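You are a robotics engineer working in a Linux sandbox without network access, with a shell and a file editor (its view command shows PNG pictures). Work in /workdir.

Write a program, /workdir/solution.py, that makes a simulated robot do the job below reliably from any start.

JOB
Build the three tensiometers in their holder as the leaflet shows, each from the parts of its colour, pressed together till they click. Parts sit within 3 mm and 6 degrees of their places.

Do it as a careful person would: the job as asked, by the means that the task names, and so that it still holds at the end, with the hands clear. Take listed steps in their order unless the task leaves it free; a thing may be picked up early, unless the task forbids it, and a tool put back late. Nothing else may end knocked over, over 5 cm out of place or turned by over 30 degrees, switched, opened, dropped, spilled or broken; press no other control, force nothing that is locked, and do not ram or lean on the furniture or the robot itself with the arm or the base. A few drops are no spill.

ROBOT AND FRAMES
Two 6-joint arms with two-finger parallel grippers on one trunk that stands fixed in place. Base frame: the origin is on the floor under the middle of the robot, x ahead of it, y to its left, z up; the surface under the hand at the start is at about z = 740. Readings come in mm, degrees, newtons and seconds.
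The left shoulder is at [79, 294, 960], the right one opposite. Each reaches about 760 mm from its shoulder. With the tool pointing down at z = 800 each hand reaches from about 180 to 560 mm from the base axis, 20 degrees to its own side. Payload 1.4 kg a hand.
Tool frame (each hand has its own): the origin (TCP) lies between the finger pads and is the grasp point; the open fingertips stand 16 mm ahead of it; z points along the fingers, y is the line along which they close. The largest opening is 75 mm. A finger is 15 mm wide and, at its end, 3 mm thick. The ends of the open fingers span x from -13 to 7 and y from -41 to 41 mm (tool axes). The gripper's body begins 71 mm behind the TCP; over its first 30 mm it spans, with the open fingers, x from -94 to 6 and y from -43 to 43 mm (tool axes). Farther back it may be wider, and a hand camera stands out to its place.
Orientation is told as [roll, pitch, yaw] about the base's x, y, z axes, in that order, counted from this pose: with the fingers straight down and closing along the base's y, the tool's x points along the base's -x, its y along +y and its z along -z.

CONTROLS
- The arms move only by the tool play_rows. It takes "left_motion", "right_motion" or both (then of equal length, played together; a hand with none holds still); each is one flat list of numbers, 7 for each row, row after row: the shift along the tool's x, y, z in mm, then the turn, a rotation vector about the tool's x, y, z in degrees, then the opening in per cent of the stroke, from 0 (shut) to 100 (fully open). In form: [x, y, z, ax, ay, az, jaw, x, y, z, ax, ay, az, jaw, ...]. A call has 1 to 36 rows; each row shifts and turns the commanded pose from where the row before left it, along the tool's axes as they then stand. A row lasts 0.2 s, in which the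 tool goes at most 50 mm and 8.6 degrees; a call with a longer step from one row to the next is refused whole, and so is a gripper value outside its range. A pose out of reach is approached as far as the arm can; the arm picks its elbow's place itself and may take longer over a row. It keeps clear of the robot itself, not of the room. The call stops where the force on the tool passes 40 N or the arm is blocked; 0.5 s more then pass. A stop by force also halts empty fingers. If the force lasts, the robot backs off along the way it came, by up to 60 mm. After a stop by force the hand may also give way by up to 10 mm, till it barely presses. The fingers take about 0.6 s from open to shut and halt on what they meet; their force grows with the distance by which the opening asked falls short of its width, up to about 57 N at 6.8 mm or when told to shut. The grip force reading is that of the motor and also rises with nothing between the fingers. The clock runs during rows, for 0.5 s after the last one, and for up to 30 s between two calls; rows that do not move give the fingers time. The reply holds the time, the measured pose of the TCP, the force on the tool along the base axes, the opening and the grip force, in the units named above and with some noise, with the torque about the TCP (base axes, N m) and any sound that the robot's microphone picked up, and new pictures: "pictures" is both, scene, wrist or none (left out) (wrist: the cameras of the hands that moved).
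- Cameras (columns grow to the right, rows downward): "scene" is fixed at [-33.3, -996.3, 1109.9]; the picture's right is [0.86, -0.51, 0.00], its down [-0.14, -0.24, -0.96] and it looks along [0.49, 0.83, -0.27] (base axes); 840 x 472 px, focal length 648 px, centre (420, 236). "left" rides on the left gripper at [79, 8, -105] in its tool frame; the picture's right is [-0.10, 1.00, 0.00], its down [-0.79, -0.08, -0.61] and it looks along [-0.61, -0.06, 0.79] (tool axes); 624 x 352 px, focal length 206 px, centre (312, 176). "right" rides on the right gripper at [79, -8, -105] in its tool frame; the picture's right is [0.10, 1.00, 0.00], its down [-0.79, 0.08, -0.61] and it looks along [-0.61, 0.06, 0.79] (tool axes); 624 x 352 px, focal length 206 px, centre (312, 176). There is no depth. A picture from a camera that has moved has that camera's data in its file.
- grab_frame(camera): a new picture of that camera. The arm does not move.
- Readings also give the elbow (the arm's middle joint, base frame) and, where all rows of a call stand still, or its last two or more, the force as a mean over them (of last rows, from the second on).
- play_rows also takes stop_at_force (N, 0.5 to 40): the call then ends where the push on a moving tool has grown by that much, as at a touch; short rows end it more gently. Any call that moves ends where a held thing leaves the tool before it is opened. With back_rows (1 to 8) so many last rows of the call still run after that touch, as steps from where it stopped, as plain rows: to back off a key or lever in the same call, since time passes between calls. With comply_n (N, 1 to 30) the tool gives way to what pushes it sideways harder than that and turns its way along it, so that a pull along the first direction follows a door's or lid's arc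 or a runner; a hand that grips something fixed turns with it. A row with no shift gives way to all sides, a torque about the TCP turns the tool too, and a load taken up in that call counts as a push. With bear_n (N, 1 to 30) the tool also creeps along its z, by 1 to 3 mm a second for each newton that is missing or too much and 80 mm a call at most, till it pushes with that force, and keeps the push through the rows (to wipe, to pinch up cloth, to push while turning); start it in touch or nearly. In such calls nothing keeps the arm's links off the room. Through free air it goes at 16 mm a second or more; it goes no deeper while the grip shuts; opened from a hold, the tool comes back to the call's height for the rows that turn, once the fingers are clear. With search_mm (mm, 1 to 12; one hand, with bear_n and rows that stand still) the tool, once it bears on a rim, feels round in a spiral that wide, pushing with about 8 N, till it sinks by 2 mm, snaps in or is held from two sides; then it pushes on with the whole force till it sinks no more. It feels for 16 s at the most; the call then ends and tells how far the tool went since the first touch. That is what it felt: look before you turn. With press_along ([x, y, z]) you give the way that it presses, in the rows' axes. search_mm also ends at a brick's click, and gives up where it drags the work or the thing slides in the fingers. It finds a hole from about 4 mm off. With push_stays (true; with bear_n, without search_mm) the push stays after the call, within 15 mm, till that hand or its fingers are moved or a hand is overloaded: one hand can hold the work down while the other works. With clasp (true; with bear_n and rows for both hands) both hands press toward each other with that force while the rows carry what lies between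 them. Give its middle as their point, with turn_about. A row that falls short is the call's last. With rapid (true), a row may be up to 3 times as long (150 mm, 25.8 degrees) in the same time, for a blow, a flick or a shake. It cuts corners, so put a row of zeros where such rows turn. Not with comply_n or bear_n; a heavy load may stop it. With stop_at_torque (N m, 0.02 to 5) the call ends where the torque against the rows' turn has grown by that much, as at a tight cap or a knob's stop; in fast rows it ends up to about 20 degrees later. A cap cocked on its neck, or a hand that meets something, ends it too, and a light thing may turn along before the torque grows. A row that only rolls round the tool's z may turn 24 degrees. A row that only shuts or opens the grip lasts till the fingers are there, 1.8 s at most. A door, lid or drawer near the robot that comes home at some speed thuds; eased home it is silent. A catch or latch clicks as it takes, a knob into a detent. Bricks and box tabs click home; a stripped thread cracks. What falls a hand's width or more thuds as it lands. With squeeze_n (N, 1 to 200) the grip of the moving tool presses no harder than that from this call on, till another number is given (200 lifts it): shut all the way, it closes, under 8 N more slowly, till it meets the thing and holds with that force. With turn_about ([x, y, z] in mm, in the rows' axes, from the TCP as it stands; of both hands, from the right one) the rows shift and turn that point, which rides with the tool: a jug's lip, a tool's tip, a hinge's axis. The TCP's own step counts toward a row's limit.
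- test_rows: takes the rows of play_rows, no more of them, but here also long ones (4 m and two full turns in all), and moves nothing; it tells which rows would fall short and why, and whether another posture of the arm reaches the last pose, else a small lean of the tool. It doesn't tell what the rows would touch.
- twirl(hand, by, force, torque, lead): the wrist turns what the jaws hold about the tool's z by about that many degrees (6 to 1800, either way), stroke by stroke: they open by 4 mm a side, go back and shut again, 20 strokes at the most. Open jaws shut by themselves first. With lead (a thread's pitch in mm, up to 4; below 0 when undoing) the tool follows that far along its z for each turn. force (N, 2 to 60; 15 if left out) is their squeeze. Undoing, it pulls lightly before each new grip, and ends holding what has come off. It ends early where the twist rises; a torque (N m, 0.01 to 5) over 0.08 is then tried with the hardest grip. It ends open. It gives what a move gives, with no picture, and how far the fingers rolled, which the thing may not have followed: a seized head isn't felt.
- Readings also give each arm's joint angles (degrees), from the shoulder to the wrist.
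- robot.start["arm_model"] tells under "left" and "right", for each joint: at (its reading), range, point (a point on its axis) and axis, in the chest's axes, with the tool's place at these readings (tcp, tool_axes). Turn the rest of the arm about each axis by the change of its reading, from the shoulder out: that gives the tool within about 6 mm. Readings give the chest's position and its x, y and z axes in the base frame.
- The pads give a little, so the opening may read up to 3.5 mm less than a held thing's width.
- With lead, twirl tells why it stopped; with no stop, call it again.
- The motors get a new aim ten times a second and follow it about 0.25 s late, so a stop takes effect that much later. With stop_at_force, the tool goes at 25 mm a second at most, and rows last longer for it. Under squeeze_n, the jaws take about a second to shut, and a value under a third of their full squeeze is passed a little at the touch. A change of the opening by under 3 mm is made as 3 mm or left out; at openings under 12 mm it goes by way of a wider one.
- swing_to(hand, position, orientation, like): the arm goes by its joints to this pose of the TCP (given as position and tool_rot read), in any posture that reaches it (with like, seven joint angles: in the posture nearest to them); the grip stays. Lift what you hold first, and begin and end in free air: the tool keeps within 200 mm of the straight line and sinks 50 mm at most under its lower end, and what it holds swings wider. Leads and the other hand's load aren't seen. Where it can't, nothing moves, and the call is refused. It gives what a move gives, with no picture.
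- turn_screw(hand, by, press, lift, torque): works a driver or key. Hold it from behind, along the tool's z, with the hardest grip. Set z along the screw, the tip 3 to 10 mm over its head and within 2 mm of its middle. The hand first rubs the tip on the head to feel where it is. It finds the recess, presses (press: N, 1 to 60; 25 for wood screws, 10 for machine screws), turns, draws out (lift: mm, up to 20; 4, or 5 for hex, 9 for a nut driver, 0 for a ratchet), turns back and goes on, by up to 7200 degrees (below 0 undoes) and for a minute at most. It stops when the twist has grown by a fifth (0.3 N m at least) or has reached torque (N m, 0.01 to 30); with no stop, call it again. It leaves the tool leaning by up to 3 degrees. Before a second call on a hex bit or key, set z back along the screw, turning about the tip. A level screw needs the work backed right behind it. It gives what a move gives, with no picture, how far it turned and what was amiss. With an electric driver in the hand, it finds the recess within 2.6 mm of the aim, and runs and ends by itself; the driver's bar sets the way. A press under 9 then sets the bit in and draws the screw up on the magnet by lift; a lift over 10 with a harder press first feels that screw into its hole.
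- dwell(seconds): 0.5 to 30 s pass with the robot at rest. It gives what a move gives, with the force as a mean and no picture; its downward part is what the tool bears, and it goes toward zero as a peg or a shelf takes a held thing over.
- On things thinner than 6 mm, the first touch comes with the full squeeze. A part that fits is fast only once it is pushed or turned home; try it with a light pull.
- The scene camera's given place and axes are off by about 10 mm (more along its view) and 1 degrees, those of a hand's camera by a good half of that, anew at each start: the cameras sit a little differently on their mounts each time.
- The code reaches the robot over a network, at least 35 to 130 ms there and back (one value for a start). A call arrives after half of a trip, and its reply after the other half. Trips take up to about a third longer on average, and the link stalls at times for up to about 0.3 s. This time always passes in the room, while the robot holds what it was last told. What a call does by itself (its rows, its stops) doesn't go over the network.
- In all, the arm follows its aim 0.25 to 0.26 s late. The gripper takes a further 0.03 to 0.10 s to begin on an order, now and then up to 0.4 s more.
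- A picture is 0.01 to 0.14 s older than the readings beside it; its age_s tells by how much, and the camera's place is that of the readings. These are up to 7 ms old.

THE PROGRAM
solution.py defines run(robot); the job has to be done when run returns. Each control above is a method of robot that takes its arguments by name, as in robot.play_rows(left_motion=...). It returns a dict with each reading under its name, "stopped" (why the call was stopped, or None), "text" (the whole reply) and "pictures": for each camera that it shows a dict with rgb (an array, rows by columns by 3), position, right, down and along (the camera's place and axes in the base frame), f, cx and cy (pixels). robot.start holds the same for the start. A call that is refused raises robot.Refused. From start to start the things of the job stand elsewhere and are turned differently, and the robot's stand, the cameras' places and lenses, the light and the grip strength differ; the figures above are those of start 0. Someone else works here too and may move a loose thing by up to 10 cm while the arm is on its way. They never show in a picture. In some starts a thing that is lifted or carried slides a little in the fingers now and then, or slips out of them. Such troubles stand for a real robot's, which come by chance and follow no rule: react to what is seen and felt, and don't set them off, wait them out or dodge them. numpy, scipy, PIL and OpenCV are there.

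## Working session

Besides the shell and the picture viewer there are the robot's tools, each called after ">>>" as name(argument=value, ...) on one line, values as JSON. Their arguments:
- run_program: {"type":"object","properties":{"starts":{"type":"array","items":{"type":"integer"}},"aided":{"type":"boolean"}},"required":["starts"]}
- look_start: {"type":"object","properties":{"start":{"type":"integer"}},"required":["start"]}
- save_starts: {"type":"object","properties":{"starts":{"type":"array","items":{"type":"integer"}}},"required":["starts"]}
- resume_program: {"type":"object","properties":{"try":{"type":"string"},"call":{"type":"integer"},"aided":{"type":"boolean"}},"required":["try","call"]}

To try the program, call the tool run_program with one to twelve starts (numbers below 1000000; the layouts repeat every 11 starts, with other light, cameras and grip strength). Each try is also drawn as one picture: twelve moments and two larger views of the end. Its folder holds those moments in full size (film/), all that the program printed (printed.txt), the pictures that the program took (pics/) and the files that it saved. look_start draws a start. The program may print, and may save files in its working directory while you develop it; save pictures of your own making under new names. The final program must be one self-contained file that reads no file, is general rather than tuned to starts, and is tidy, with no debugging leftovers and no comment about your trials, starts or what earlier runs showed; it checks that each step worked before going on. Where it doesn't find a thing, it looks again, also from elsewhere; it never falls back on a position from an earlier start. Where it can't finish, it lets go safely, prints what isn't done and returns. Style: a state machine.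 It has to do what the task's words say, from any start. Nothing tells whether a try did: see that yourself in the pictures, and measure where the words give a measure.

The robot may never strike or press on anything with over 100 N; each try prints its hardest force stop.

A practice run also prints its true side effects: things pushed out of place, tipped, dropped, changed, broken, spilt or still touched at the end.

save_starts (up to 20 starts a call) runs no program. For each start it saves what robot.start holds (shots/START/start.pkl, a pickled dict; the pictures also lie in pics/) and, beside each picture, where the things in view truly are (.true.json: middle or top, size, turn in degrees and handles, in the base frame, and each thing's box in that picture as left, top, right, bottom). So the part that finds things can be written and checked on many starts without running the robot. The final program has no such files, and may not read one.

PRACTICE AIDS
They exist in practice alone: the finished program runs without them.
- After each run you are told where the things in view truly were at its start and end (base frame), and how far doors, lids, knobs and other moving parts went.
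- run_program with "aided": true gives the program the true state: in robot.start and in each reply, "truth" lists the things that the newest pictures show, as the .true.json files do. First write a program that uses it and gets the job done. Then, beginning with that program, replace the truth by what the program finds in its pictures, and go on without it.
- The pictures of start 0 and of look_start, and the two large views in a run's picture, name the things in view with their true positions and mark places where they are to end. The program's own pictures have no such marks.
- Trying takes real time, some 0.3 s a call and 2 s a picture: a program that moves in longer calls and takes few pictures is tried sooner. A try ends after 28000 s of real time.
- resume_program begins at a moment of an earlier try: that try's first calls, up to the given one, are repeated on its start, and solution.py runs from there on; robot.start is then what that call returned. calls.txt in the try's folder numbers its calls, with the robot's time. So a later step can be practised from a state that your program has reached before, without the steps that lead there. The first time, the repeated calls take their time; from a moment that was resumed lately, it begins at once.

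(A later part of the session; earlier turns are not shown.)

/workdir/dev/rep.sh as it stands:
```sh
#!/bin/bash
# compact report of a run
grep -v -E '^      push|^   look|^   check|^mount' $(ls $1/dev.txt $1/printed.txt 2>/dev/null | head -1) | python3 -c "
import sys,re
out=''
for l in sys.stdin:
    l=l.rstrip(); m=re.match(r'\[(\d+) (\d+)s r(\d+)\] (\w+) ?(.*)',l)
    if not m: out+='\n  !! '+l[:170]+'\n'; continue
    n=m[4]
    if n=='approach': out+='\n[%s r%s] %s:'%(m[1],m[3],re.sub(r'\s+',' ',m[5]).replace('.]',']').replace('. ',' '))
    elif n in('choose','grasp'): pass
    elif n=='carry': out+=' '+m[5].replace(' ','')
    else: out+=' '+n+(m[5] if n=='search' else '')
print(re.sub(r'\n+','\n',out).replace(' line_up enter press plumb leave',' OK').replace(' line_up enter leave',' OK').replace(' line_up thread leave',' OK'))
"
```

```bash
cd /workdir; for s in 46 48 49; do echo "== $s"; dev/rep.sh runs/036_start$s | grep -v -E ': w[0-9.]+ OK$|: press plumb leave$' | cut -c1-260 | head -24; done; grep -h -E "thud|left the tool" runs/036_start4[689]/log.txt | cut -c1-200
```

```text
== 46
 survey
[32 r191] green tube at [ 675 -330 752] t90 right lean end h28 cost 7.9 open 63 -> [ 352 -513 754] t90: w55.2 set_down
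[51 r238] orange tube at [ 631 -257 752] t90 right lean 120 h37 cost 1.7 open 40 -> [ 427 -123 754] t90: w24.9 set_down
[496 r998] green gauge at [ 434 -291 756] t180 right lean -128 h20 cost 2.4 open 62 -> [352 72 765] t90:
  !! setback: stopped in row 6 (right hand): the held thing left the tool; the commanded pose is now the measured one
 recover search['green gauge']
[512 r1025] green gauge at [ 431 -256 757] t180 right lean -128 h20 cost 2.3 open 62 -> [352 72 765] t90: w46.8 set_down search['green gauge']
[635 r1230] blue gauge at [ 503 -370 760] t60 right lean 38 h22 cost 2.6 open 62 -> STACK: w46.2 OK finish
  !! END real 1302 calls 672

== 48
 survey
[32 r188] drip collar at [ 604 -108 746] t0 right lean 45 h13 cost 1.0 open 56 -> [ 299 -634 746] t0: search['drip collar']
[276 r625] drip collar at [ 603 -108 745] t0 right lean 30 h13 cost 3.6 open 49 -> STACK: w39.6 line_up thread try_again w40.3 line_up thread try_again w40.3 line_up thread
  !! setback: stopped in row 7 (right hand): the held thing left the tool; the commanded pose is now the measured one
 recover w38.2 OK search['drip collar'] search['drip collar'] search['drip collar'] search['drip collar'] abandon
[594 r1558] green gauge at [ 271 -222 758] t0 left lean 38 h22 cost 1.6 open 62 -> STACK: w46.8 line_up enter line_up enter OK search['blue gauge', 'drip collar']
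[661 r1658] orange gauge at [ 358 -432 770] t2 right lean 30 h22 cost 1.8 open 62 -> STACK: w46.6 OK take_up_again search['drip collar'] search['drip collar'] search['drip collar'] search['drip collar'] abandon take_up_again search['drip collar'] search['drip 
  !! not done: the blue tensiometer's collar
  !! not done: the blue tensiometer's tube
  !! not done: the blue tensiometer's gauge
  !! END real 2990 calls 1063

== 49
 survey
[127 r348] green shaft at [457 374 751] t93 left lean 82 h44 cost 5.7 open 34 -> STACK: w18.7 OK search['blue shaft']
[194 r494] orange shaft at [503 208 806] t0 left lean 45 h81 cost 2.2 open 34 -> STACK: w18.7 OK abandon
[372 r819] green gauge at [ 345 -492 758] t0 right lean 38 h22 cost 1.6 open 62 -> STACK: w46.8 line_up enter line_up enter OK
[433 r914] orange gauge at [ 414 -399 770] t1 right lean 38 h22 cost 1.5 open 62 -> STACK: w47.2 line_up enter OK take_up_again abandon take_up_again abandon finish
  !! not done: the blue tensiometer's shaft
  !! not done: the blue tensiometer's collar
  !! not done: the blue tensiometer's tube
  !! not done: the blue tensiometer's gauge
  !! END real 991 calls 480

506 976.2 right 6 [431.7, -285.1, 812.4] [-1.8, -56.6, 2.6] w 4.8 g 0.1 F [-3.3, 0.3, 1.0]  stopped in row 6 (right hand): the held thing left the tool; the commanded pose is now the measured one
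315 676.9 right 7 [501.7, -216.7, 937.7] [-1.5, -34.0, 43.0] w 37.7 g 4.7 F [-6.0, 0.3, -2.4]  stopped in row 7 (right hand): the held thing left the tool; the commanded pose is now the measured one
```

```bash
cd /workdir; awk '/^\[127 /,/^\[196 /' runs/036_start49/dev.txt | grep -v push | cut -c1-150; awk '/^\[276 /,/search/' runs/036_start48/dev.txt | cut -c1-130
```

```text
[127 279s r347] choose 
[127 279s r348] approach green shaft at [457. 374. 751.] t93 left lean 82 h44 cost 5.7 open 34 -> STACK
   look 19 target [76 81] c [457.1 374.7 750.9] t93.4
   look 20 target [ 89 104] c [457.3 375.4 750.9] t93.5
[134 300s r361] grasp 
   look 21 load 0.75 d [-0.1  0.6  0.3  0.3] lean 83
[137 304s r365] carry w 18.7
[139 318s r379] line_up 
   look 22 target [23 42] c [515.1 -11.9 789. ] t0.9 load 0.80 d [-0.2  0.3  0.8 -0.1] lean 82
   look 23 target [58 64] c [515.8 -11.9 788.9] t1.3 load 0.78 d [-0.5  0.3  1.  -0.2] lean 82
[144 324s r386] enter 
[146 326s r389] press 
[152 333s r396] plumb 
[155 341s r405] leave 
   look 24 target None c [514.8 -12.3 789.6] t0.7
   check 78/89 share 0.87 at 0.0 [-0.   0.1  1.2] 0.6
[158 345s r408] choose 
[158 345s r408] search ['blue shaft']
   look 25
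   look 26
   look 27
   look 28
   look 29
[172 402s r457] choose 
[172 402s r458] approach green shaft at [515. -13. 854.] t0 left lean 30 h41 cost 1.9 open 34 -> STACK
   look 30 target [70 77] c [515.1 -12.6 853.6] t0.4
   look 31 target [67 93] c [515.  -12.3 853.5] t0.6
[179 421s r470] grasp 
[180 422s r471] press 
[188 432s r481] plumb 
[191 440s r489] leave 
   look 32 target [31 33] c [514.4 -12.3 789.4] t0.4
   check 72/79 share 0.70 at 0.0 [-0.1  0.1 -0.3] 1.3
[194 444s r493] choose 
[194 444s r494] approach orange shaft at [503. 208. 806.] t0 left lean 45 h81 cost 2.2 open 34 -> STACK
   look 33 target [ 94 103] c [503.5 207.7 806.4] t0.2
   look 34 target [ 99 117] c [503.5 207.5 806.3] t0.1
[201 458s r503] grasp 
   look 35 load 0.85 d [ 4.2 -0.9 -2.5  2.7] lean 48
[204 462s r508] carry w 18.7
[205 468s r514] line_up 
   look 36 target [5 7] c [ 514.4 -107.6  789. ] t0.4 load 0.85 d [ 4.2 -0.7 -2.8  2.9] lean 48
   look 37 target [38 40] c [ 514.6 -107.5  789. ] t0.1 load 0.82 d [ 4.2 -0.6 -2.7  2.9] lean 48
[210 474s r523] enter 
[214 479s r528] press 
[226 493s r545] plumb 
[229 501s r553] leave 
   look 38 target [17 17] c [ 514.7 -107.6  789.6] t0.2
   check 81/95 share 0.71 at 0.0 [ 0.8 -0.6 -0.6] 0.3
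[232 506s r557] choose 
[232 506s r558] abandon 
[232 506s r558] choose 
[232 506s r558] approach drip collar at [ 311. -114.  745.] t0 right lean 38 h13 cost 0.8 open 56 -> STACK
   look 39 target [91 94] c [ 311.1 -113.9  745.2] t0.1
   look 40 target [68 71] c [ 311.3 -114.   745.1] t0.2
[240 524s r570] grasp 
   look 41 load 0.76 d [1.5 0.2 0.5 0.3] lean 38
[243 530s r576] carry w 39.8
[244 536s r581] line_up 
   look 42 target [102 113] c [514.2 -11.8 818.8] t0.5 load 0.76 d [1.4 0.3 0.7 0.5] lean 38
   look 43 target [121 139] c [514.5 -11.8 818.5] t1.0 load 0.76 d [1.4 0.4 0.7 0.3] lean 38
[250 543s r589] thread 
[254 553s r599] leave 
   look 44 target [85 97] c [514.7 -11.7 819. ] t0.8
   check 67/69 share 0.77 at 0.0 [ 1.1  0.4 -2.4] 0.2
[257 557s r603] choose 
[257 557s r603] approach drip collar at [406.  49. 745.] t0 right lean 38 h13 cost 0.8 open 56 -> STACK
   look 45 target [68 68] c [406.7  49.  745.2] t0.3
   look 46 target [65 70] c [406.5  49.3 745.1] t0.4
[263 569s r611] grasp 
   look 47 load 0.79 d [-0.3  0.2 -0.2 -0. ] lean 38
[266 574s r616] carry w 41.0
[267 581s r623] line_up 
   look 48 target [66 79] c [ 515.3 -107.3  838.9] t0.6 load 0.76 d [-0.3  0.1  0.   0.6] lean 38
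   look 49 target [ 91 104] c [ 515.1 -107.5  838.4] t0.3 load 0.80 d [-0.4  0.1  0.   0.2] lean 38
[272 587s r630] thread 
[277 599s r644] leave 
   look 50 target [ 96 109] c [ 516.4 -107.3  838.8] t0.8
   check 67/68 share 0.65 at 0.0 [ 1.   0.5 -1.7] 0.2
[280 604s r649] choose 
[280 604s r649] approach green tube at [ 358. -561.  752.] t89 right lean 90 h8 cost 3.6 open 40 -> STACK
   look 51 target [86 95] c [ 357.5 -561.2  752.2] t89.3
   look 52 target [101 114] c [ 357.9 -561.2  752.3] t89.0
[285 616s r657] grasp 
   look 53 load 0.67 d [-0.1 -0.  -1.1  1.9] lean 92
[288 621s r661] carry w 25.0
[290 633s r676] line_up 
   look 54 target [69 75] c [515.8 -12.3 819.9] t0.9 load 0.70 d [-0.3  0.  -0.4  0.7] lean 91
   look 55 target [ 86 137] c [516.3 -12.8 820.1] t1.3 load 0.70 d [-0.4 -0.1 -0.7  1. ] lean 91
[296 640s r684] enter 
[298 642s r686] press 
[306 652s r699] plumb 
[309 661s r708] leave 
   look 56 target [44 53] c [515.8 -12.5 819.2] t0.9
   check 82/108 share 0.68 at 0.0 [0.4 0.1 1.8] 1.5
[312 665s r712] choose 
[312 665s r712] approach orange tube at [357. -77. 752.] t90 left lean 97 h39 cost 4.4 open 40 -> STACK
   look 57 target [90 99] c [356.8 -76.9 752.2] t90.0
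   look 58 target [114 123] c [356.8 -76.9 752.2] t89.8
[319 686s r724] grasp 
   look 59 load 0.61 d [-1.5  0.5 -0.6 -0.3] lean 97
[322 690s r729] carry w 25.0
[323 698s r736] line_up 
   look 60 target [30 32] c [ 518.  -109.2  839.6] t2.0 load 0.69 d [-1.8  0.3 -0.8  0.7] lean 98
   look 61 target [42 48] c [ 516.3 -108.   839.5] t0.8 load 0.74 d [-1.8  0.2 -0.2 -0. ] lean 97
[329 705s r746] enter 
[333 709s r750] press 
[339 716s r760] plumb 
[344 726s r772] leave 
   look 62 target None c [ 515.5 -107.7  839.7] t0.4
   check 60/83 share 0.84 at 0.0 [-0.6 -0.6  1.9] 0.1
[347 731s r775] choose 
[347 731s r776] approach orange tube at [ 515. -109.  947.] t0 right lean 22 h11 cost 2.4 open 40 -> STACK
   look 63 target [82 95] c [ 515.2 -107.2  946.4] t0.4
   look 64 target [100 124] c [ 515.3 -106.8  945.9] t0.3
[356 752s r789] grasp 
[357 754s r790] press 
[366 764s r804] plumb 
[369 772s r814] leave 
   look 65 target [61 79] c [ 514.4 -107.9  839.7] t0.7
   check 81/97 share 0.73 at 4.0 [1.5 1.  0.9] 0.4
[372 776s r819] choose 
[372 776s r819] approach green gauge at [ 345. -492.  758.] t0 right lean 38 h22 cost 1.6 open 62 -> STACK
   look 66 target [45 64] c [ 344.8 -492.3  757.6] t0.4
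   look 67 target [52 91] c [ 344.8 -492.2  757.6] t0.8
[378 791s r828] grasp 
   look 68 load 0.72 d [ 1.5 -0.1 -1.4  0.2] lean 38
[381 795s r833] carry w 46.8
[383 806s r842] line_up 
   look 69 target [104 126] c [515.1 -12.  841.9] t0.8 load 0.67 d [ 1.3 -0.2 -1.   0.1] lean 38
   look 70 target [109 148] c [514.8 -12.1 842.3] t0.8 load 0.59 d [ 1.4 -0.2 -0.9  0.1] lean 38
[389 813s r851] enter 
[396 821s r859] line_up 
   look 71 target [108 148] c [514.4 -12.3 842.3] t0.6 load 0.62 d [ 1.4 -0.2 -1.   0.1] lean 38
   look 72 target [108 144] c [514.4 -12.3 842.3] t0.7 load 0.64 d [ 1.5 -0.3 -1.   0.2] lean 38
[400 826s r865] enter 
[407 833s r873] line_up 
   look 73 target [105 139] c [514.5 -12.2 842.3] t0.6 load 0.63 d [ 1.5 -0.1 -1.   0.3] lean 38
   look 74 target [109 143] c [514.5 -12.1 842.4] t0.7 load 0.61 d [ 1.6 -0.2 -1.1  0.3] lean 38
[411 837s r879] enter 
[416 843s r885] press 
[422 850s r894] plumb 
[430 863s r910] leave 
   look 75 target [71 99] c [514.6 -11.7 842.2] t0.9
   check 55/77 share 1.18 at 0.0 [0.1 0.3 1.5] 2.0
[433 868s r914] choose 
[433 868s r914] approach orange gauge at [ 414. -399.  770.] t1 right lean 38 h22 cost 1.5 open 62 -> STACK
   look 76 target [67 86] c [ 414.4 -399.6  769.5] t0.8
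   look 77 target [72 99] c [ 414.4 -399.4  769.5] t0.9
[439 883s r922] grasp 
   look 78 load 0.69 d [ 2.1 -0.2 -1.9  0.5] lean 38
[442 887s r927] carry w 47.2
[443 894s r932] line_up 
   look 79 target [101 116] c [ 515.6 -106.5  861.9] t0.5 load 0.69 d [ 1.9 -0.1 -1.7  0.4] lean 38
   look 80 target [116 132] c [ 515.5 -106.9  861.8] t0.4 load 0.67 d [ 1.9 -0.2 -1.7  0.3] lean 38
[449 901s r939] enter 
[456 908s r948] line_up 
   look 81 target [117 130] c [ 515.3 -106.9  861.9] t0.3 load 0.67 d [ 2.1 -0.1 -2.   0.6] lean 38
   look 82 target [114 130] c [ 515.3 -107.   861.9] t0.3 load 0.67 d [ 2.1 -0.1 -2.1  0.6] lean 38
[458 910s r952] enter 
[463 916s r959] press 
[469 923s r968] plumb 
[476 935s r983] leave 
   look 83 target [ 91 107] c [ 515.7 -106.7  861.6] t0.7
   check 51/76 share 0.75 at 0.0 [-0.4  0.   1.2] 2.3
[479 940s r987] choose 
[479 940s r987] take_up_again 
[479 940s r987] choose 
[479 940s r987] abandon 
[479 940s r987] choose 
[479 940s r987] take_up_again 
[479 940s r987] choose 
[479 940s r988] abandon 
[479 940s r988] choose 
[479 940s r988] finish 
not done: the blue tensiometer's shaft
not done: the blue tensiometer's collar
not done: the blue tensiometer's tube
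not done: the blue tensiometer's gauge
END real 991 calls 480
[276 592s r625] choose 
[276 592s r625] approach drip collar at [ 603. -108.  745.] t0 right lean 30 h13 cost 3.6 open 49 -> STACK
   look 53 target [83 89] c [ 603.  -108.1  745. ] t0.1
   look 54 target [79 81] c [ 603.3 -108.2  745. ] t0.1
[281 605s r634] grasp 
   look 55 load 0.71 d [ 2.3 -0.2  1.4 -1.6] lean 29
[284 610s r638] carry w 39.6
[285 617s r645] line_up 
   look 56 target [78 89] c [ 502.7 -209.9  859.1] t0.2 load 0.57 d [ 2.2 -0.2  1.4 -1. ] lean 29
   look 57 target [ 83 105] c [ 502.4 -210.   859. ] t0.2 load 0.63 d [ 2.1 -0.3  1.3 -1.2] lean 29
[290 624s r652] thread 
      push 109.8 0N h 116.2 [ 7.2  1.9 -0.4  0.9 -2.4 -0. ] [ 3.  1. 10.]   
      push 137.0 0N h 131.8 [-7.  -1.8  0.3 -0.3  1.9 -0. ] [-4. -0. -2.]   
[293 634s r662] try_again 
[294 635s r664] carry w 40.3
[295 637s r666] line_up 
   look 58 target [78 91] c [ 502.8 -209.9  858.8] t0.2 load 0.21 d [ 1.2 -0.3  0.5 -0.5] lean 30
   look 59 target [ 81 107] c [ 502.5 -209.9  858. ] t0.0 load 0.33 d [ 1.5 -0.1  0.7  0.9] lean 31
[299 642s r673] thread 
      push 110.3 0N h 115.7 [ 5.9  1.6 -0.3  0.  -1.8 -0.2] [-0.  1. 12.]   
      push 137.0 0N h 130.4 [-4.4 -0.5  0.2 -0.5  1.5  0. ] [-4. -0. -2.]   
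[302 652s r685] try_again 
[303 654s r686] carry w 40.3
[304 657s r690] line_up 
   look 60 target [79 88] c [ 502.7 -209.   858.6] t0.3 load 0.35 d [ 0.8  0.1  0.9 -0.7] lean 29
   look 61 target [ 84 107] c [ 501.5 -209.9  858.1] t0.8 load 0.38 d [ 1.1  0.2  0.9 -0.9] lean 29
[311 666s r699] thread 
      push 110.5 0N h 114.9 [ 4.5  1.8 -0.2  0.6 -1.6  0. ] [-1.  0.  8.]   
      push 100.5 0N h 105.4 [ 4.8  2.  -0.3  0.6 -1.7  0.2] [ 1. -0. 10.]   
      push 75.5 0N h 73.1 [-3.3 -1.5  0.  -0.1  0.4  0.1] [-6.  0. -2.]  stopped in row 7 (right hand): the held thing left the to
setback: stopped in row 7 (right hand): the held thing left the tool; the commanded pose is now the measured one
[315 677s r710] recover 
   look 62 load 0.31 d [-0.  -0.3  0.5 -0.7] lean 29
[318 681s r716] carry w 38.2
[319 685s r719] line_up 
   look 63 target [81 98] c [ 502.4 -209.   859. ] t0.2 load 0.05 d [2.  0.8 0.5 2.6] lean 33
   look 64 target [76 93] c [ 502.4 -208.6  858.5] t0.5 load 0.14 d [ 0.4 -0.8  0.5  1.4] lean 32
[325 693s r728] thread 
      push 104.6 0N h 102.7 [-0.6 -0.1  0.  -0.1  0.3 -0.1] [ 3. -1.  0.]   
      push 94.6 0N h 93.6 [-0.7  0.4  0.   0.   0.2 -0.1] [6. 0. 1.]   
      push 69.6 0N h 70.5 [-1.8  1.7 -0.1  0.7  0.2  0.1] [ 0. -0.  2.]   
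      push 51.0 0N h 54.8 [ 2.3  2.5 -0.2  0.9 -0.4  0.2] [-4.  0.  3.]   
[330 706s r740] leave 
   look 65 target [71 93] c [ 502.4 -208.9  859.1] t0.3
   check 23/74 share 0.55 at 124.0 [ -0.1   2.2 119.7] 18.9
   look 66 target [66 90] c [ 503.5 -210.   858.7] t0.6
   check 44/134 share 0.50 at 104.0 [ -3.2  -1.7 107.2] 6.4
   look 67 target [71 79] c [ 502.6 -209.7  859.5] t0.0
   check 50/188 share 0.41 at 124.0 [ -3.1   3.4 122.2] 10.1
[338 726s r756] choose 
[338 726s r756] search ['drip collar']
```

```bash
cd /workdir; ls; ls runs | tail -20; wc -l src/*
```

```text
build.py
dev
load_001.pkl
pics
runs
shots
solution.py
src
start0
v
029_start33
029_start35
029_start37
029_start38
030_start35
031_start35
032_start39
032_start40
032_start41
032_start42
032_start43
033_start43
034_start43
035_start39
036_start44
036_start45
036_start46
036_start47
036_start48
036_start49
      0 src/__pycache__
    241 src/a_geometry.py
    343 src/b_bodies.py
    386 src/c_vision.py
    193 src/d_arm.py
    225 src/e_finding.py
    216 src/f_world.py
    362 src/g_plan.py
    474 src/h_job.py
   2440 total
```

```bash
cd /workdir; cat src/h_job.py
```

```text
from g_plan import *  #DEV


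# ---------------------------------------------------------------- the job

SURVEY_INWARD = [(0, 9, 96, 75, 0, 0), (42, 4, 105, 71, 0, -21), (33, 3, 109, 69, 0, 96), (36, 27, 75, 66, -16, 6),
                 (36, 24, 87, 41, -3, -60), (21, 24, 87, 49, 16, 60), (8, 28, 78, 46, 0, 0)]
SURVEY_OUTWARD = {"left": [(5, 20, 86, 60, -10, 59), (9, 23, 84, 55, 10, -59)],
                  "right": [(-9, 20, 86, 60, -10, 59), (-7, 23, 84, 55, 10, -59), (-34, 22, 83, 63, 0, -9),
                            (-33, 3, 109, 69, 0, -96), (-21, 11, 96, 73, 0, 22)]}
BORE_EDGE, SWAY = 10.7, 1.6
HOOK = [(0, 0, 4), (18, -2.2, 2), (18, -2.2, -3.5), (18, 3.2, -3.5), (9, 3.2, -3.5), (0, 3.2, -4.5), (0, 0, -9)]
SOFT_SQUEEZE, ENTRY_FORCE = 5.0, 6.0
AIM_OFFSETS, TRIM_GAIN = (0.0, 0.0, -2.7, 2.7, -5.4, 5.4), 0.6
MOST_PLANS, MOST_RESCUES, MOST_TRIMS, MOST_ENTRIES, MOST_PRESSES, MOST_SETBACKS = 10, 8, 6, len(AIM_OFFSETS), 3, 60


class Job:
    """The state machine. Each state is a method that does one step, checks it and gives the next state."""

    def __init__(self, robot):
        self.robot, self.drive = robot, Drive(robot)
        self.world = World(self.drive)
        self.planner = Planner(self.world)
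        self.todo = list(itertools.product(STEPS, COLOURS))
        self.put_off, self.silent, self.views, self.doubted = [], [], [], []
        self.arm = self.move = self.hold = self.aim = self.pusher = None
        self.to_stack = self.in_place = self.pressed = False
        self.tries, self.searches = Counter(), Counter()
        self.entries = self.rounds = self.setbacks = 0

    def run(self):
        state = self.survey
        while state:
            self.trace(state)  #DEV
            try:
                state = state()
            except Exception as trouble:
                if isinstance(trouble, SystemError): raise  #DEV
                if not isinstance(trouble, Setback): __import__('traceback').print_exc(file=sys.stdout)  #DEV
                print("setback:", trouble)
                self.setbacks += 1
                state = self.recover if self.setbacks < MOST_SETBACKS + 15 else None
        for kind, colour in self.put_off + self.todo:
            print(f"not done: the {COLOURS[colour]} tensiometer's {kind}")
        for kind, colour in self.silent:
            print(f"pressed, but not heard to click: the {COLOURS[colour]} tensiometer's {kind}")

    # ------------------------------------------------------------ motions

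    def checked(self, reply):
        if reply["stopped"]:
            raise Setback(reply["stopped"])

    def travel(self, goal):
        """Takes the working arm to some joint angles by a free path."""
        path = Space(self.world, self.arm, other_parked=False).route(goal)
        if path is None:
            raise Setback(f"no free path for the {self.arm.hand} arm")
        self.checked(self.drive.travel(self.arm, path))

    def use(self, arm):
        """Makes one arm the working one; the other goes out of the way."""
        other = self.drive.other(arm)
        if np.abs(other.q - other.park).max() > 3:
            self.arm = other
            self.travel(other.park)
        self.arm = arm

    def close_in(self, goal, step, tolerance):
        """Takes the tool straight to a pose and trims what the soft joints leave over; gives what remains."""
        arm = self.arm
        self.checked(self.drive.slide(arm, goal, step))
        for trim in range(MOST_TRIMS):
            rest = difference(goal, arm.tool)
            if not tolerance + 0.2 * trim < norm(rest[:3]) < 8 or (arm.force[2] > 9 and rest[2] < 0):
                break
            self.checked(self.drive.slide(arm, nudged(arm.tool, TRIM_GAIN * rest, arm.tool[:3, 3]), step))
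        return norm(goal[:3, 3] - arm.tool[:3, 3])

    def reach(self, goal, step=12.0, tolerance=1.0):
        short = self.close_in(goal, step, tolerance)
        if short > tolerance + 2.2:
            raise Setback(f"the {self.arm.hand} hand is held up {short:.0f} mm short")

    def shift(self, way, step=16.0):
        self.checked(self.drive.slide(self.arm, shifted(self.arm.tool, way), step))

    def bringing(self, T):
        """The tool's pose, nearest to its present one, that puts the held part's lower end and axis at T."""
        held = self.arm.held()
        end = held.point(0)
        return nudged(self.arm.tool, np.r_[T[:3, 3] - end, turn_onto(held.axis, T[:3, 2])], end)

    def look(self, target=None, unsure=()):
        self.views = [self.world.look(self.arm, target, unsure)]

    def look_again(self, point, target=None, unsure=()):
        """Adds a picture of a point from a new direction, if there is a place to take it from."""
        arm, q = self.planner.vantage(point, [view.eye for view in self.views])
        if arm:
            self.use(arm)
            self.travel(q)
            self.views.append(self.world.look(arm, target, unsure))

    def tour(self, arm, offset=0.0):
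        """Moves an arm through its overview poses; yields at each."""
        for q in SURVEY_INWARD + SURVEY_OUTWARD[arm.hand]:
            self.use(arm)
            q = (np.array(q) + offset * np.array([5, -5, -2, 2, 0, 12])) * [-arm.side, 1, 1, 1, -arm.side, -arm.side]
            path = Space(self.world, arm, other_parked=False).route(q)
            if path is not None and Space(self.world, arm).gaps(q, FULL_OPEN, None, 20).min() > 15:
                self.checked(self.drive.travel(arm, path))
                yield

    # ------------------------------------------------------------ states: finding and choosing

    def survey(self):
        """Calibrates the arms and maps the bench."""
        views = []
        for offset in (0, 1):
            views += [self.world.snap(arm) for arm in self.drive.arms for _ in self.tour(arm, offset)]
            if self.world.calibrate(views):
                self.world.map(views)
                return self.choose
        print("the holder was not found")
        return self.finish

    def sought(self):
        """The missing parts that are worth another search; the one whose turn it is gets the most."""
        kind, colour = self.todo[0]
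        return [part for part in self.world.missing
                if self.searches[part] < (4 if not self.candidates() and part.serves(kind, colour) else 1)]

    def candidates(self):
        """The loose parts that will do for the present step; one that is on the stack already rules out the others."""
        kind, colour = self.todo[0]
        parts = [part for part in self.world.parts if part.serves(kind, colour)]
        return [part for part in parts if self.world.perch(part, colour) is not None] or parts

    def lookouts(self, parts):
        """Adds picture after picture: of where some parts were last, then of the whole bench; yields at each."""
        yield
        for part in [part for part in parts if part.T[2, 3] > TABLE - 50]:
            for _ in range(3):
                if part in self.world.missing:
                    self.look_again(np.r_[part.centre[:2], TABLE + 15])
                    yield
        for arm in sorted(self.drive.arms, key=lambda arm: arm is not self.arm):
            for _ in self.tour(arm, (1, -1, 0, 2)[max(self.searches[part] for part in parts) % 4]):
                self.views.append(self.world.look(arm))
                yield

    def search(self):
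        """Looks for missing parts; each find is confirmed from a second direction."""
        parts = self.sought()
        self.searches.update(parts)
        for _ in self.lookouts(parts):
            finds = self.world.spot(self.views)
            for find in finds:
                self.look_again(find.centre)
            if finds:
                self.world.discover(self.views)
            if not any(part in self.world.missing for part in parts):
                break
        self.views = []
        return self.choose

    def choose(self):
        """Plans the next transfer: of the part whose turn it is, or of one that has to make way or come forward."""
        if self.setbacks > MOST_SETBACKS:
            return self.finish
        if not self.todo:
            return self.take_up_again if self.put_off and self.rounds < 2 else self.finish
        if self.sought():
            return self.search
        (kind, colour), parts = self.todo[0], self.candidates()
        height = self.world.perch(parts[0], colour) if parts else None
        self.entries, self.to_stack, self.pressed = 0, False, False
        self.in_place = kind in PUSH_FITS and height is not None and height < 6 and self.tries["press"] % MOST_PRESSES > 0
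        self.move = self.tries["rescue"] < MOST_RESCUES and self.planner.rescue(self.todo)
        if self.move:
            self.tries["rescue"], self.in_place = self.tries["rescue"] + 1, False
        elif parts and self.tries["plan"] < MOST_PLANS:
            self.tries["plan"] += 1
            self.move, self.to_stack = (self.planner.take_hold(parts[0]), True) if self.in_place \
                else self.planner.fetch(parts, colour)
        return self.approach if self.move else self.abandon

    def next_step(self, todo):
        self.todo, self.doubted, self.world.tried = todo, [], []
        self.tries.clear()
        return self.choose

    def abandon(self):
        """Puts one tensiometer off and goes on with the others."""
        colour = self.todo[0][1]
        self.put_off += [step for step in self.todo if step[1] == colour]
        return self.next_step([step for step in self.todo if step[1] != colour])

    def take_up_again(self):
        """Gives what was put off another round."""
        todo, self.put_off = sorted(self.put_off, key=lambda step: STEPS.index(step[0])), []
        self.rounds += 1
        self.searches.clear()
        return self.next_step(todo)

    # ------------------------------------------------------------ states: picking up

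    def sight(self, part):
        """Looks at a part; it is given up if it shows badly, unless a search has confirmed it at that place."""
        self.look(part)
        if part in self.world.parts and self.world.agreement(part) < 0.35 and not self.in_place \
                and not any(norm(part.centre - place) < 4 for place in self.doubted):
            self.doubted.append(part.centre)
            self.world.lose(part)
        return part in self.world.parts

    def approach(self):
        """Brings the open fingers round the part, by eye."""
        part, arm, self.hold = self.move.part, self.move.grip.arm, self.move.pick
        on_part = inverse(part.T) @ self.hold.tool
        self.world.tried.append((arm, self.hold.tool))
        self.use(arm)
        arm.jaw = self.hold.opening
        self.travel(arm.solve(shifted(self.hold.tool, self.hold.way_out)))
        if not self.sight(part):
            return self.choose
        way_in = shifted(part.T @ on_part, np.linspace(1, 0, 7)[:, None] * self.hold.way_out)
        if np.isinf(Space(self.world, arm).toll(way_in[None], self.hold.opening, slack=0.6)[0]):
            return self.choose
        self.reach(way_in[4], 20.0, 1.6)
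        if not self.sight(part):
            self.shift(0.7 * self.hold.way_out)
            return self.choose
        self.reach(part.T @ on_part, 7.0)
        return self.grasp

    def grasp(self):
        """Shuts the fingers clear of the bench, checks the width, lifts the part and measures how it sits."""
        arm, part, grip = self.arm, self.move.part, self.move.grip
        for _ in range(5):
            if arm.force[2] > 6:
                self.shift(UP)
        off = inverse(arm.tool) @ part.T @ inverse(grip.T)
        self.world.remove(part)
        arm.taken = nudged(grip.T, np.r_[off[:3, 3], rotvec(off[:3, :3])] * [1, 0, 1, 0, 1, 0], np.zeros(3))
        arm.load = part.at(arm.taken)
        self.drive.grip(arm, 0, SOFT_SQUEEZE if part.kind == "collar" else 200.0)
        if not grip.width - 5.5 < arm.opening < max(grip.width, 2 * part.radius) + 3:
            self.let_go()
            raise Setback(f"the fingers did not meet the {part} as expected")
        if self.in_place:
            self.pusher = Pusher(self.drive, arm, self.bringing(self.world.place_of(*self.todo[0])))
            return self.press
        tops = [s.point(s.length)[2] for s in self.world.stacks.values() if norm((s.centre - part.centre)[:2]) < 15]
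        self.shift(max([LIFT] + [top - part.lowest() + 15 for top in tops]) * UP, 9.0)
        self.look()
        return self.carry

    def let_go(self):
        """Opens the fingers on a part whose place is then unknown."""
        self.world.missing.insert(0, self.arm.load.at(self.arm.held().T))
        self.arm.load, self.views = None, []
        self.drive.grip(self.arm, max(self.hold.opening, self.arm.opening + 6))

    # ------------------------------------------------------------ states: putting down

    def carry(self):
        """Takes the held part over its goal, by a hold that suits the way it sits in the fingers."""
        arm = self.arm
        grips = [Grip(arm, arm.load.T, arm.opening + 1.5, 0.0)]
        goal = self.move.goal.with_grips(grips)
        if not goal.hold(0):
            self.to_stack = False
            goal = self.planner.nearest_rest(arm.held(), grips)
        if not goal:
            return self.drop
        self.move, self.hold = self.move._replace(goal=goal), goal.hold(0)
        self.world.tried.append((arm, self.hold.tool))
        self.travel(arm.solve(shifted(self.hold.tool, goal.rise * UP)))
        return self.line_up if self.to_stack else self.set_down

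    def set_down(self):
        """Puts the held part on the bench and looks where it has come to rest."""
        rest = self.move.goal.part
        self.look()
        self.reach(self.bringing(shifted(rest.T, 8 * UP)), 14.0, 2.0)
        self.checked(self.drive.slide(self.arm, self.bringing(rest.T), 3.0))
        part = self.release()
        self.world.add(part, settle(part, self.world.things))
        self.sight(part)
        return self.choose

    def release(self):
        """Opens the fingers and backs off; gives the part as it was left."""
        part, self.arm.load = self.arm.load.at(self.arm.held().T), None
        self.drive.grip(self.arm, self.hold.opening)
        self.drive.slide(self.arm, shifted(self.arm.tool, self.hold.way_out), 11.0)
        return part

    def drop(self):
        """Lowers a part that fits no planned place straight onto whatever is below, and lets go."""
        arm = self.arm
        depths = np.arange(0.0, arm.held().lowest() - TABLE, 2.0)
        q = arm.solve(shifted(arm.tool, -depths[:, None] * UP))
        gaps = Space(self.world, arm).gaps(np.nan_to_num(q), arm.opening, arm.load, 2).min(1)
        self.drive.play(arm, q[:np.cumprod((joint_room(q) > 0) & (gaps > 0)).sum():3], still=1)
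        self.let_go()
        self.shift(STAND_OFF * UP)
        return self.choose

    # ------------------------------------------------------------ states: assembling

    def line_up(self):
        """Centres the held part just over its seat, by eye; later attempts aim off along the line of sight."""
        arm, (kind, colour) = self.arm, self.todo[0]
        for _ in range(2):
            self.look(self.world.stacks.get(colour))
            seat = self.world.place_of(kind, colour)
            if angle(arm.held().axis, seat[:3, 2]) > 8:
                return self.try_again
            sight_line = heading(bearing(arm.held().point(0) - self.views[0].eye))
            self.aim = shifted(seat, AIM_OFFSETS[self.entries % MOST_ENTRIES] * sight_line)
            aim = self.aim @ pose((self.world.entry(kind, colour) + 5) * UP)
            for trim in range(MOST_TRIMS):
                rest = difference(self.bringing(aim), arm.tool)
                off = aim[:3, 3] - arm.held().point(0)
                if norm(off[:2]) < 0.6 + 0.1 * trim and abs(off[2]) < 2 + 0.3 * trim:
                    break
                gain = TRIM_GAIN if trim and norm(off) < 8 else 1.0
                self.checked(self.drive.slide(arm, nudged(arm.tool, gain * rest, arm.tool[:3, 3]), 8.0))
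        self.drive.clicked = False
        return self.thread if kind == "collar" else self.enter

    def try_again(self):
        """Lifts a part clear of its seat, to bring it up afresh."""
        self.entries += 1
        self.shift(HOVER * UP)
        return self.carry if self.entries < MOST_ENTRIES else self.put_back

    def hook(self, shoulder, way):
        """The tool's path that tilts the held collar, hooks one edge of its bore over the shoulder and levels it."""
        axis, level = shoulder[:3, 2], self.bringing(shoulder)
        ahead = way * unit(np.cross(self.arm.tool[:3, 1], axis))
        edge = pose(shoulder[:3, 3] - BORE_EDGE * ahead, np.c_[ahead, np.cross(axis, ahead), axis])
        keys = [edge @ pose([x, 0, z], about(1, -tilt)) @ inverse(edge) @ level for tilt, x, z in HOOK]
        return np.vstack([between(a, b, 2.5, 3.0) for a, b in zip([self.arm.tool] + keys, keys)])

    def thread(self):
        """Hooks a collar over the shaft's shoulder and checks that it then slides down freely."""
        arm, world, (kind, colour) = self.arm, self.world, self.todo[0]
        seat, entry = self.aim, world.entry(kind, colour)
        shoulder, lowest = entry - SPIGOT, self.planner.short_of_seat(kind, colour)
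        space = Space(world, arm, [world.stacks[colour]])
        hooks = [self.hook(seat @ pose(shoulder * UP), way) for way in ((1, -1), (-1, 1))[self.entries % 2]]
        path = next((tools for tools in hooks if np.isfinite(space.toll(tools[None], arm.opening)[0])), None)
        if path is not None:
            self.checked(self.drive.play(arm, arm.solve(path), still=1))
        pusher = Pusher(self.drive, arm, self.bringing(seat))
        for step in (8, 10, 25, 25):
            self.checked(pusher.go(max(pusher.level - step, lowest)))
            if pusher.height > pusher.level + 5 or pusher.level == lowest:
                break
        if pusher.height < shoulder - 22:
            return self.leave
        self.checked(pusher.go(entry + 6))
        return self.try_again

    def enter(self):
        """Feels the part down into its seat, with no more force than that takes."""
        kind, colour = self.todo[0]
        entry, force = self.world.entry(kind, colour), 0.0
        pusher = self.pusher = Pusher(self.drive, self.arm, self.bringing(self.aim))
        self.checked(pusher.go(entry - 4))
        while pusher.height > 2.5 and force <= ENTRY_FORCE:
            before = pusher.height
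            self.checked(pusher.go(max(0.0, before - (5 if before > entry - 6 else 9)), force))
            if pusher.height > before - 1.5:
                force += 2.0
        if kind in PUSH_FITS and pusher.height < entry - 6.5:
            return self.press
        pusher.go(pusher.height)
        if kind not in PUSH_FITS and pusher.height < entry - 8:
            return self.leave
        pusher.go(entry + 6)
        self.entries += 1
        return self.line_up if self.entries < MOST_ENTRIES else self.put_back

    def press(self):
        """Presses the part straight down, harder step by step, till it clicks."""
        pusher = self.pusher
        pusher.seated = self.bringing(self.world.place_of(*self.todo[0], upright=True))
        self.tries["press"], self.pressed = self.tries["press"] + 1, True
        owing = any(step[1] == self.todo[0][1] for step in self.silent)
        while (owing or not self.drive.clicked) and pusher.harder():
            pass
        pusher.go(0.0)
        return self.plumb

    def plumb(self):
        """Sways the stack round, less and less, in a light grip, which frees its foot from the hole's wall."""
        arm, upright, foot = self.arm, self.pusher.seated, self.world.holder.seat(self.todo[0][1])[:3, 3]
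        self.drive.grip(arm, 0, SOFT_SQUEEZE)
        leans = np.r_[SWAY / 2, np.linspace(SWAY, 0.4, 24)]
        sway = [nudged(upright, np.r_[0, 0, 0, lean * heading(36 * k)], foot) for k, lean in enumerate(leans)]
        self.checked(self.drive.play(arm, arm.solve(np.array([*sway, upright])), still=1, start=self.pusher.commanded))
        self.close_in(upright, 3.0, 1.2)
        return self.leave

    def put_back(self):
        """Sets a part that won't go in down on the bench, to be taken afresh."""
        self.to_stack = False
        self.shift(HOVER * UP)
        rest = self.planner.nearest_rest(self.arm.held(), self.move.goal.grips)
        self.move = self.move._replace(goal=rest or self.move.goal)
        return self.carry if rest else self.drop

    def leave(self):
        """Lets go of the seated part and checks by eye that it is home."""
        (kind, colour), world = self.todo[0], self.world
        part = self.release().at(world.place_of(kind, colour))
        self.look(world.stacks.get(colour), [part])
        for again in (True, True, False):
            seen = world.find_on_stack(part, colour, self.views)
            if not again or (seen and world.perch(seen, colour) < 3):
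                break
            self.look_again(part.centre, world.stacks.get(colour), [part])
        home = seen and world.perch(seen, colour) < (6 if self.drive.clicked else 3)
        if kind in PUSH_FITS:
            home = (home or not seen) if self.drive.clicked else home and self.tries["press"] >= 2 * MOST_PRESSES
        if home:
            self.silent += [(kind, colour)] * (kind in PUSH_FITS and not self.drive.clicked)
            world.build(kind, colour)
            return self.next_step(self.todo[1:])
        if seen:
            world.add(seen, spread(1.0, 1.0))
        else:
            world.missing.insert(0, part)
        return self.choose

    # ------------------------------------------------------------ states: trouble and the end

    def recover(self):
        """After a setback: goes on with a part that is still held, else clears the hand and plans afresh."""
        arm = self.arm
        self.drive.play(arm, still=4)
        if arm.load and arm.opening < self.move.grip.width - 6:
            self.let_go()
        if arm.load and self.pressed:
            return self.leave
        space = Space(self.world, arm, other_parked=False)
        back = -arm.tool[:3, 2]
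        ways = 50 * unit([UP, UP + back, back, self.hold.way_out if self.hold else UP])
        q = arm.solve(shifted(arm.tool, ways[:, None] * np.linspace(0.2, 1, 5)[:, None]))
        room = [space.gaps(path, arm.opening, arm.load, 15).min(1).sum() if joint_room(path).min() > 0 else -np.inf for path in q]
        if np.isfinite(max(room)):
            self.drive.play(arm, q[np.argmax(room)], still=1)
        if self.world.holder is None:
            return self.survey
        self.look()
        if not arm.load:
            return self.choose
        self.entries += 1
        return self.carry if self.entries < MOST_ENTRIES else self.put_back if self.entries < 2 * MOST_ENTRIES else self.drop

    def finish(self):
        """Takes both hands clear."""
        for arm in self.drive.arms:
            self.use(arm)


def run(robot):
    Job(robot).run()
```

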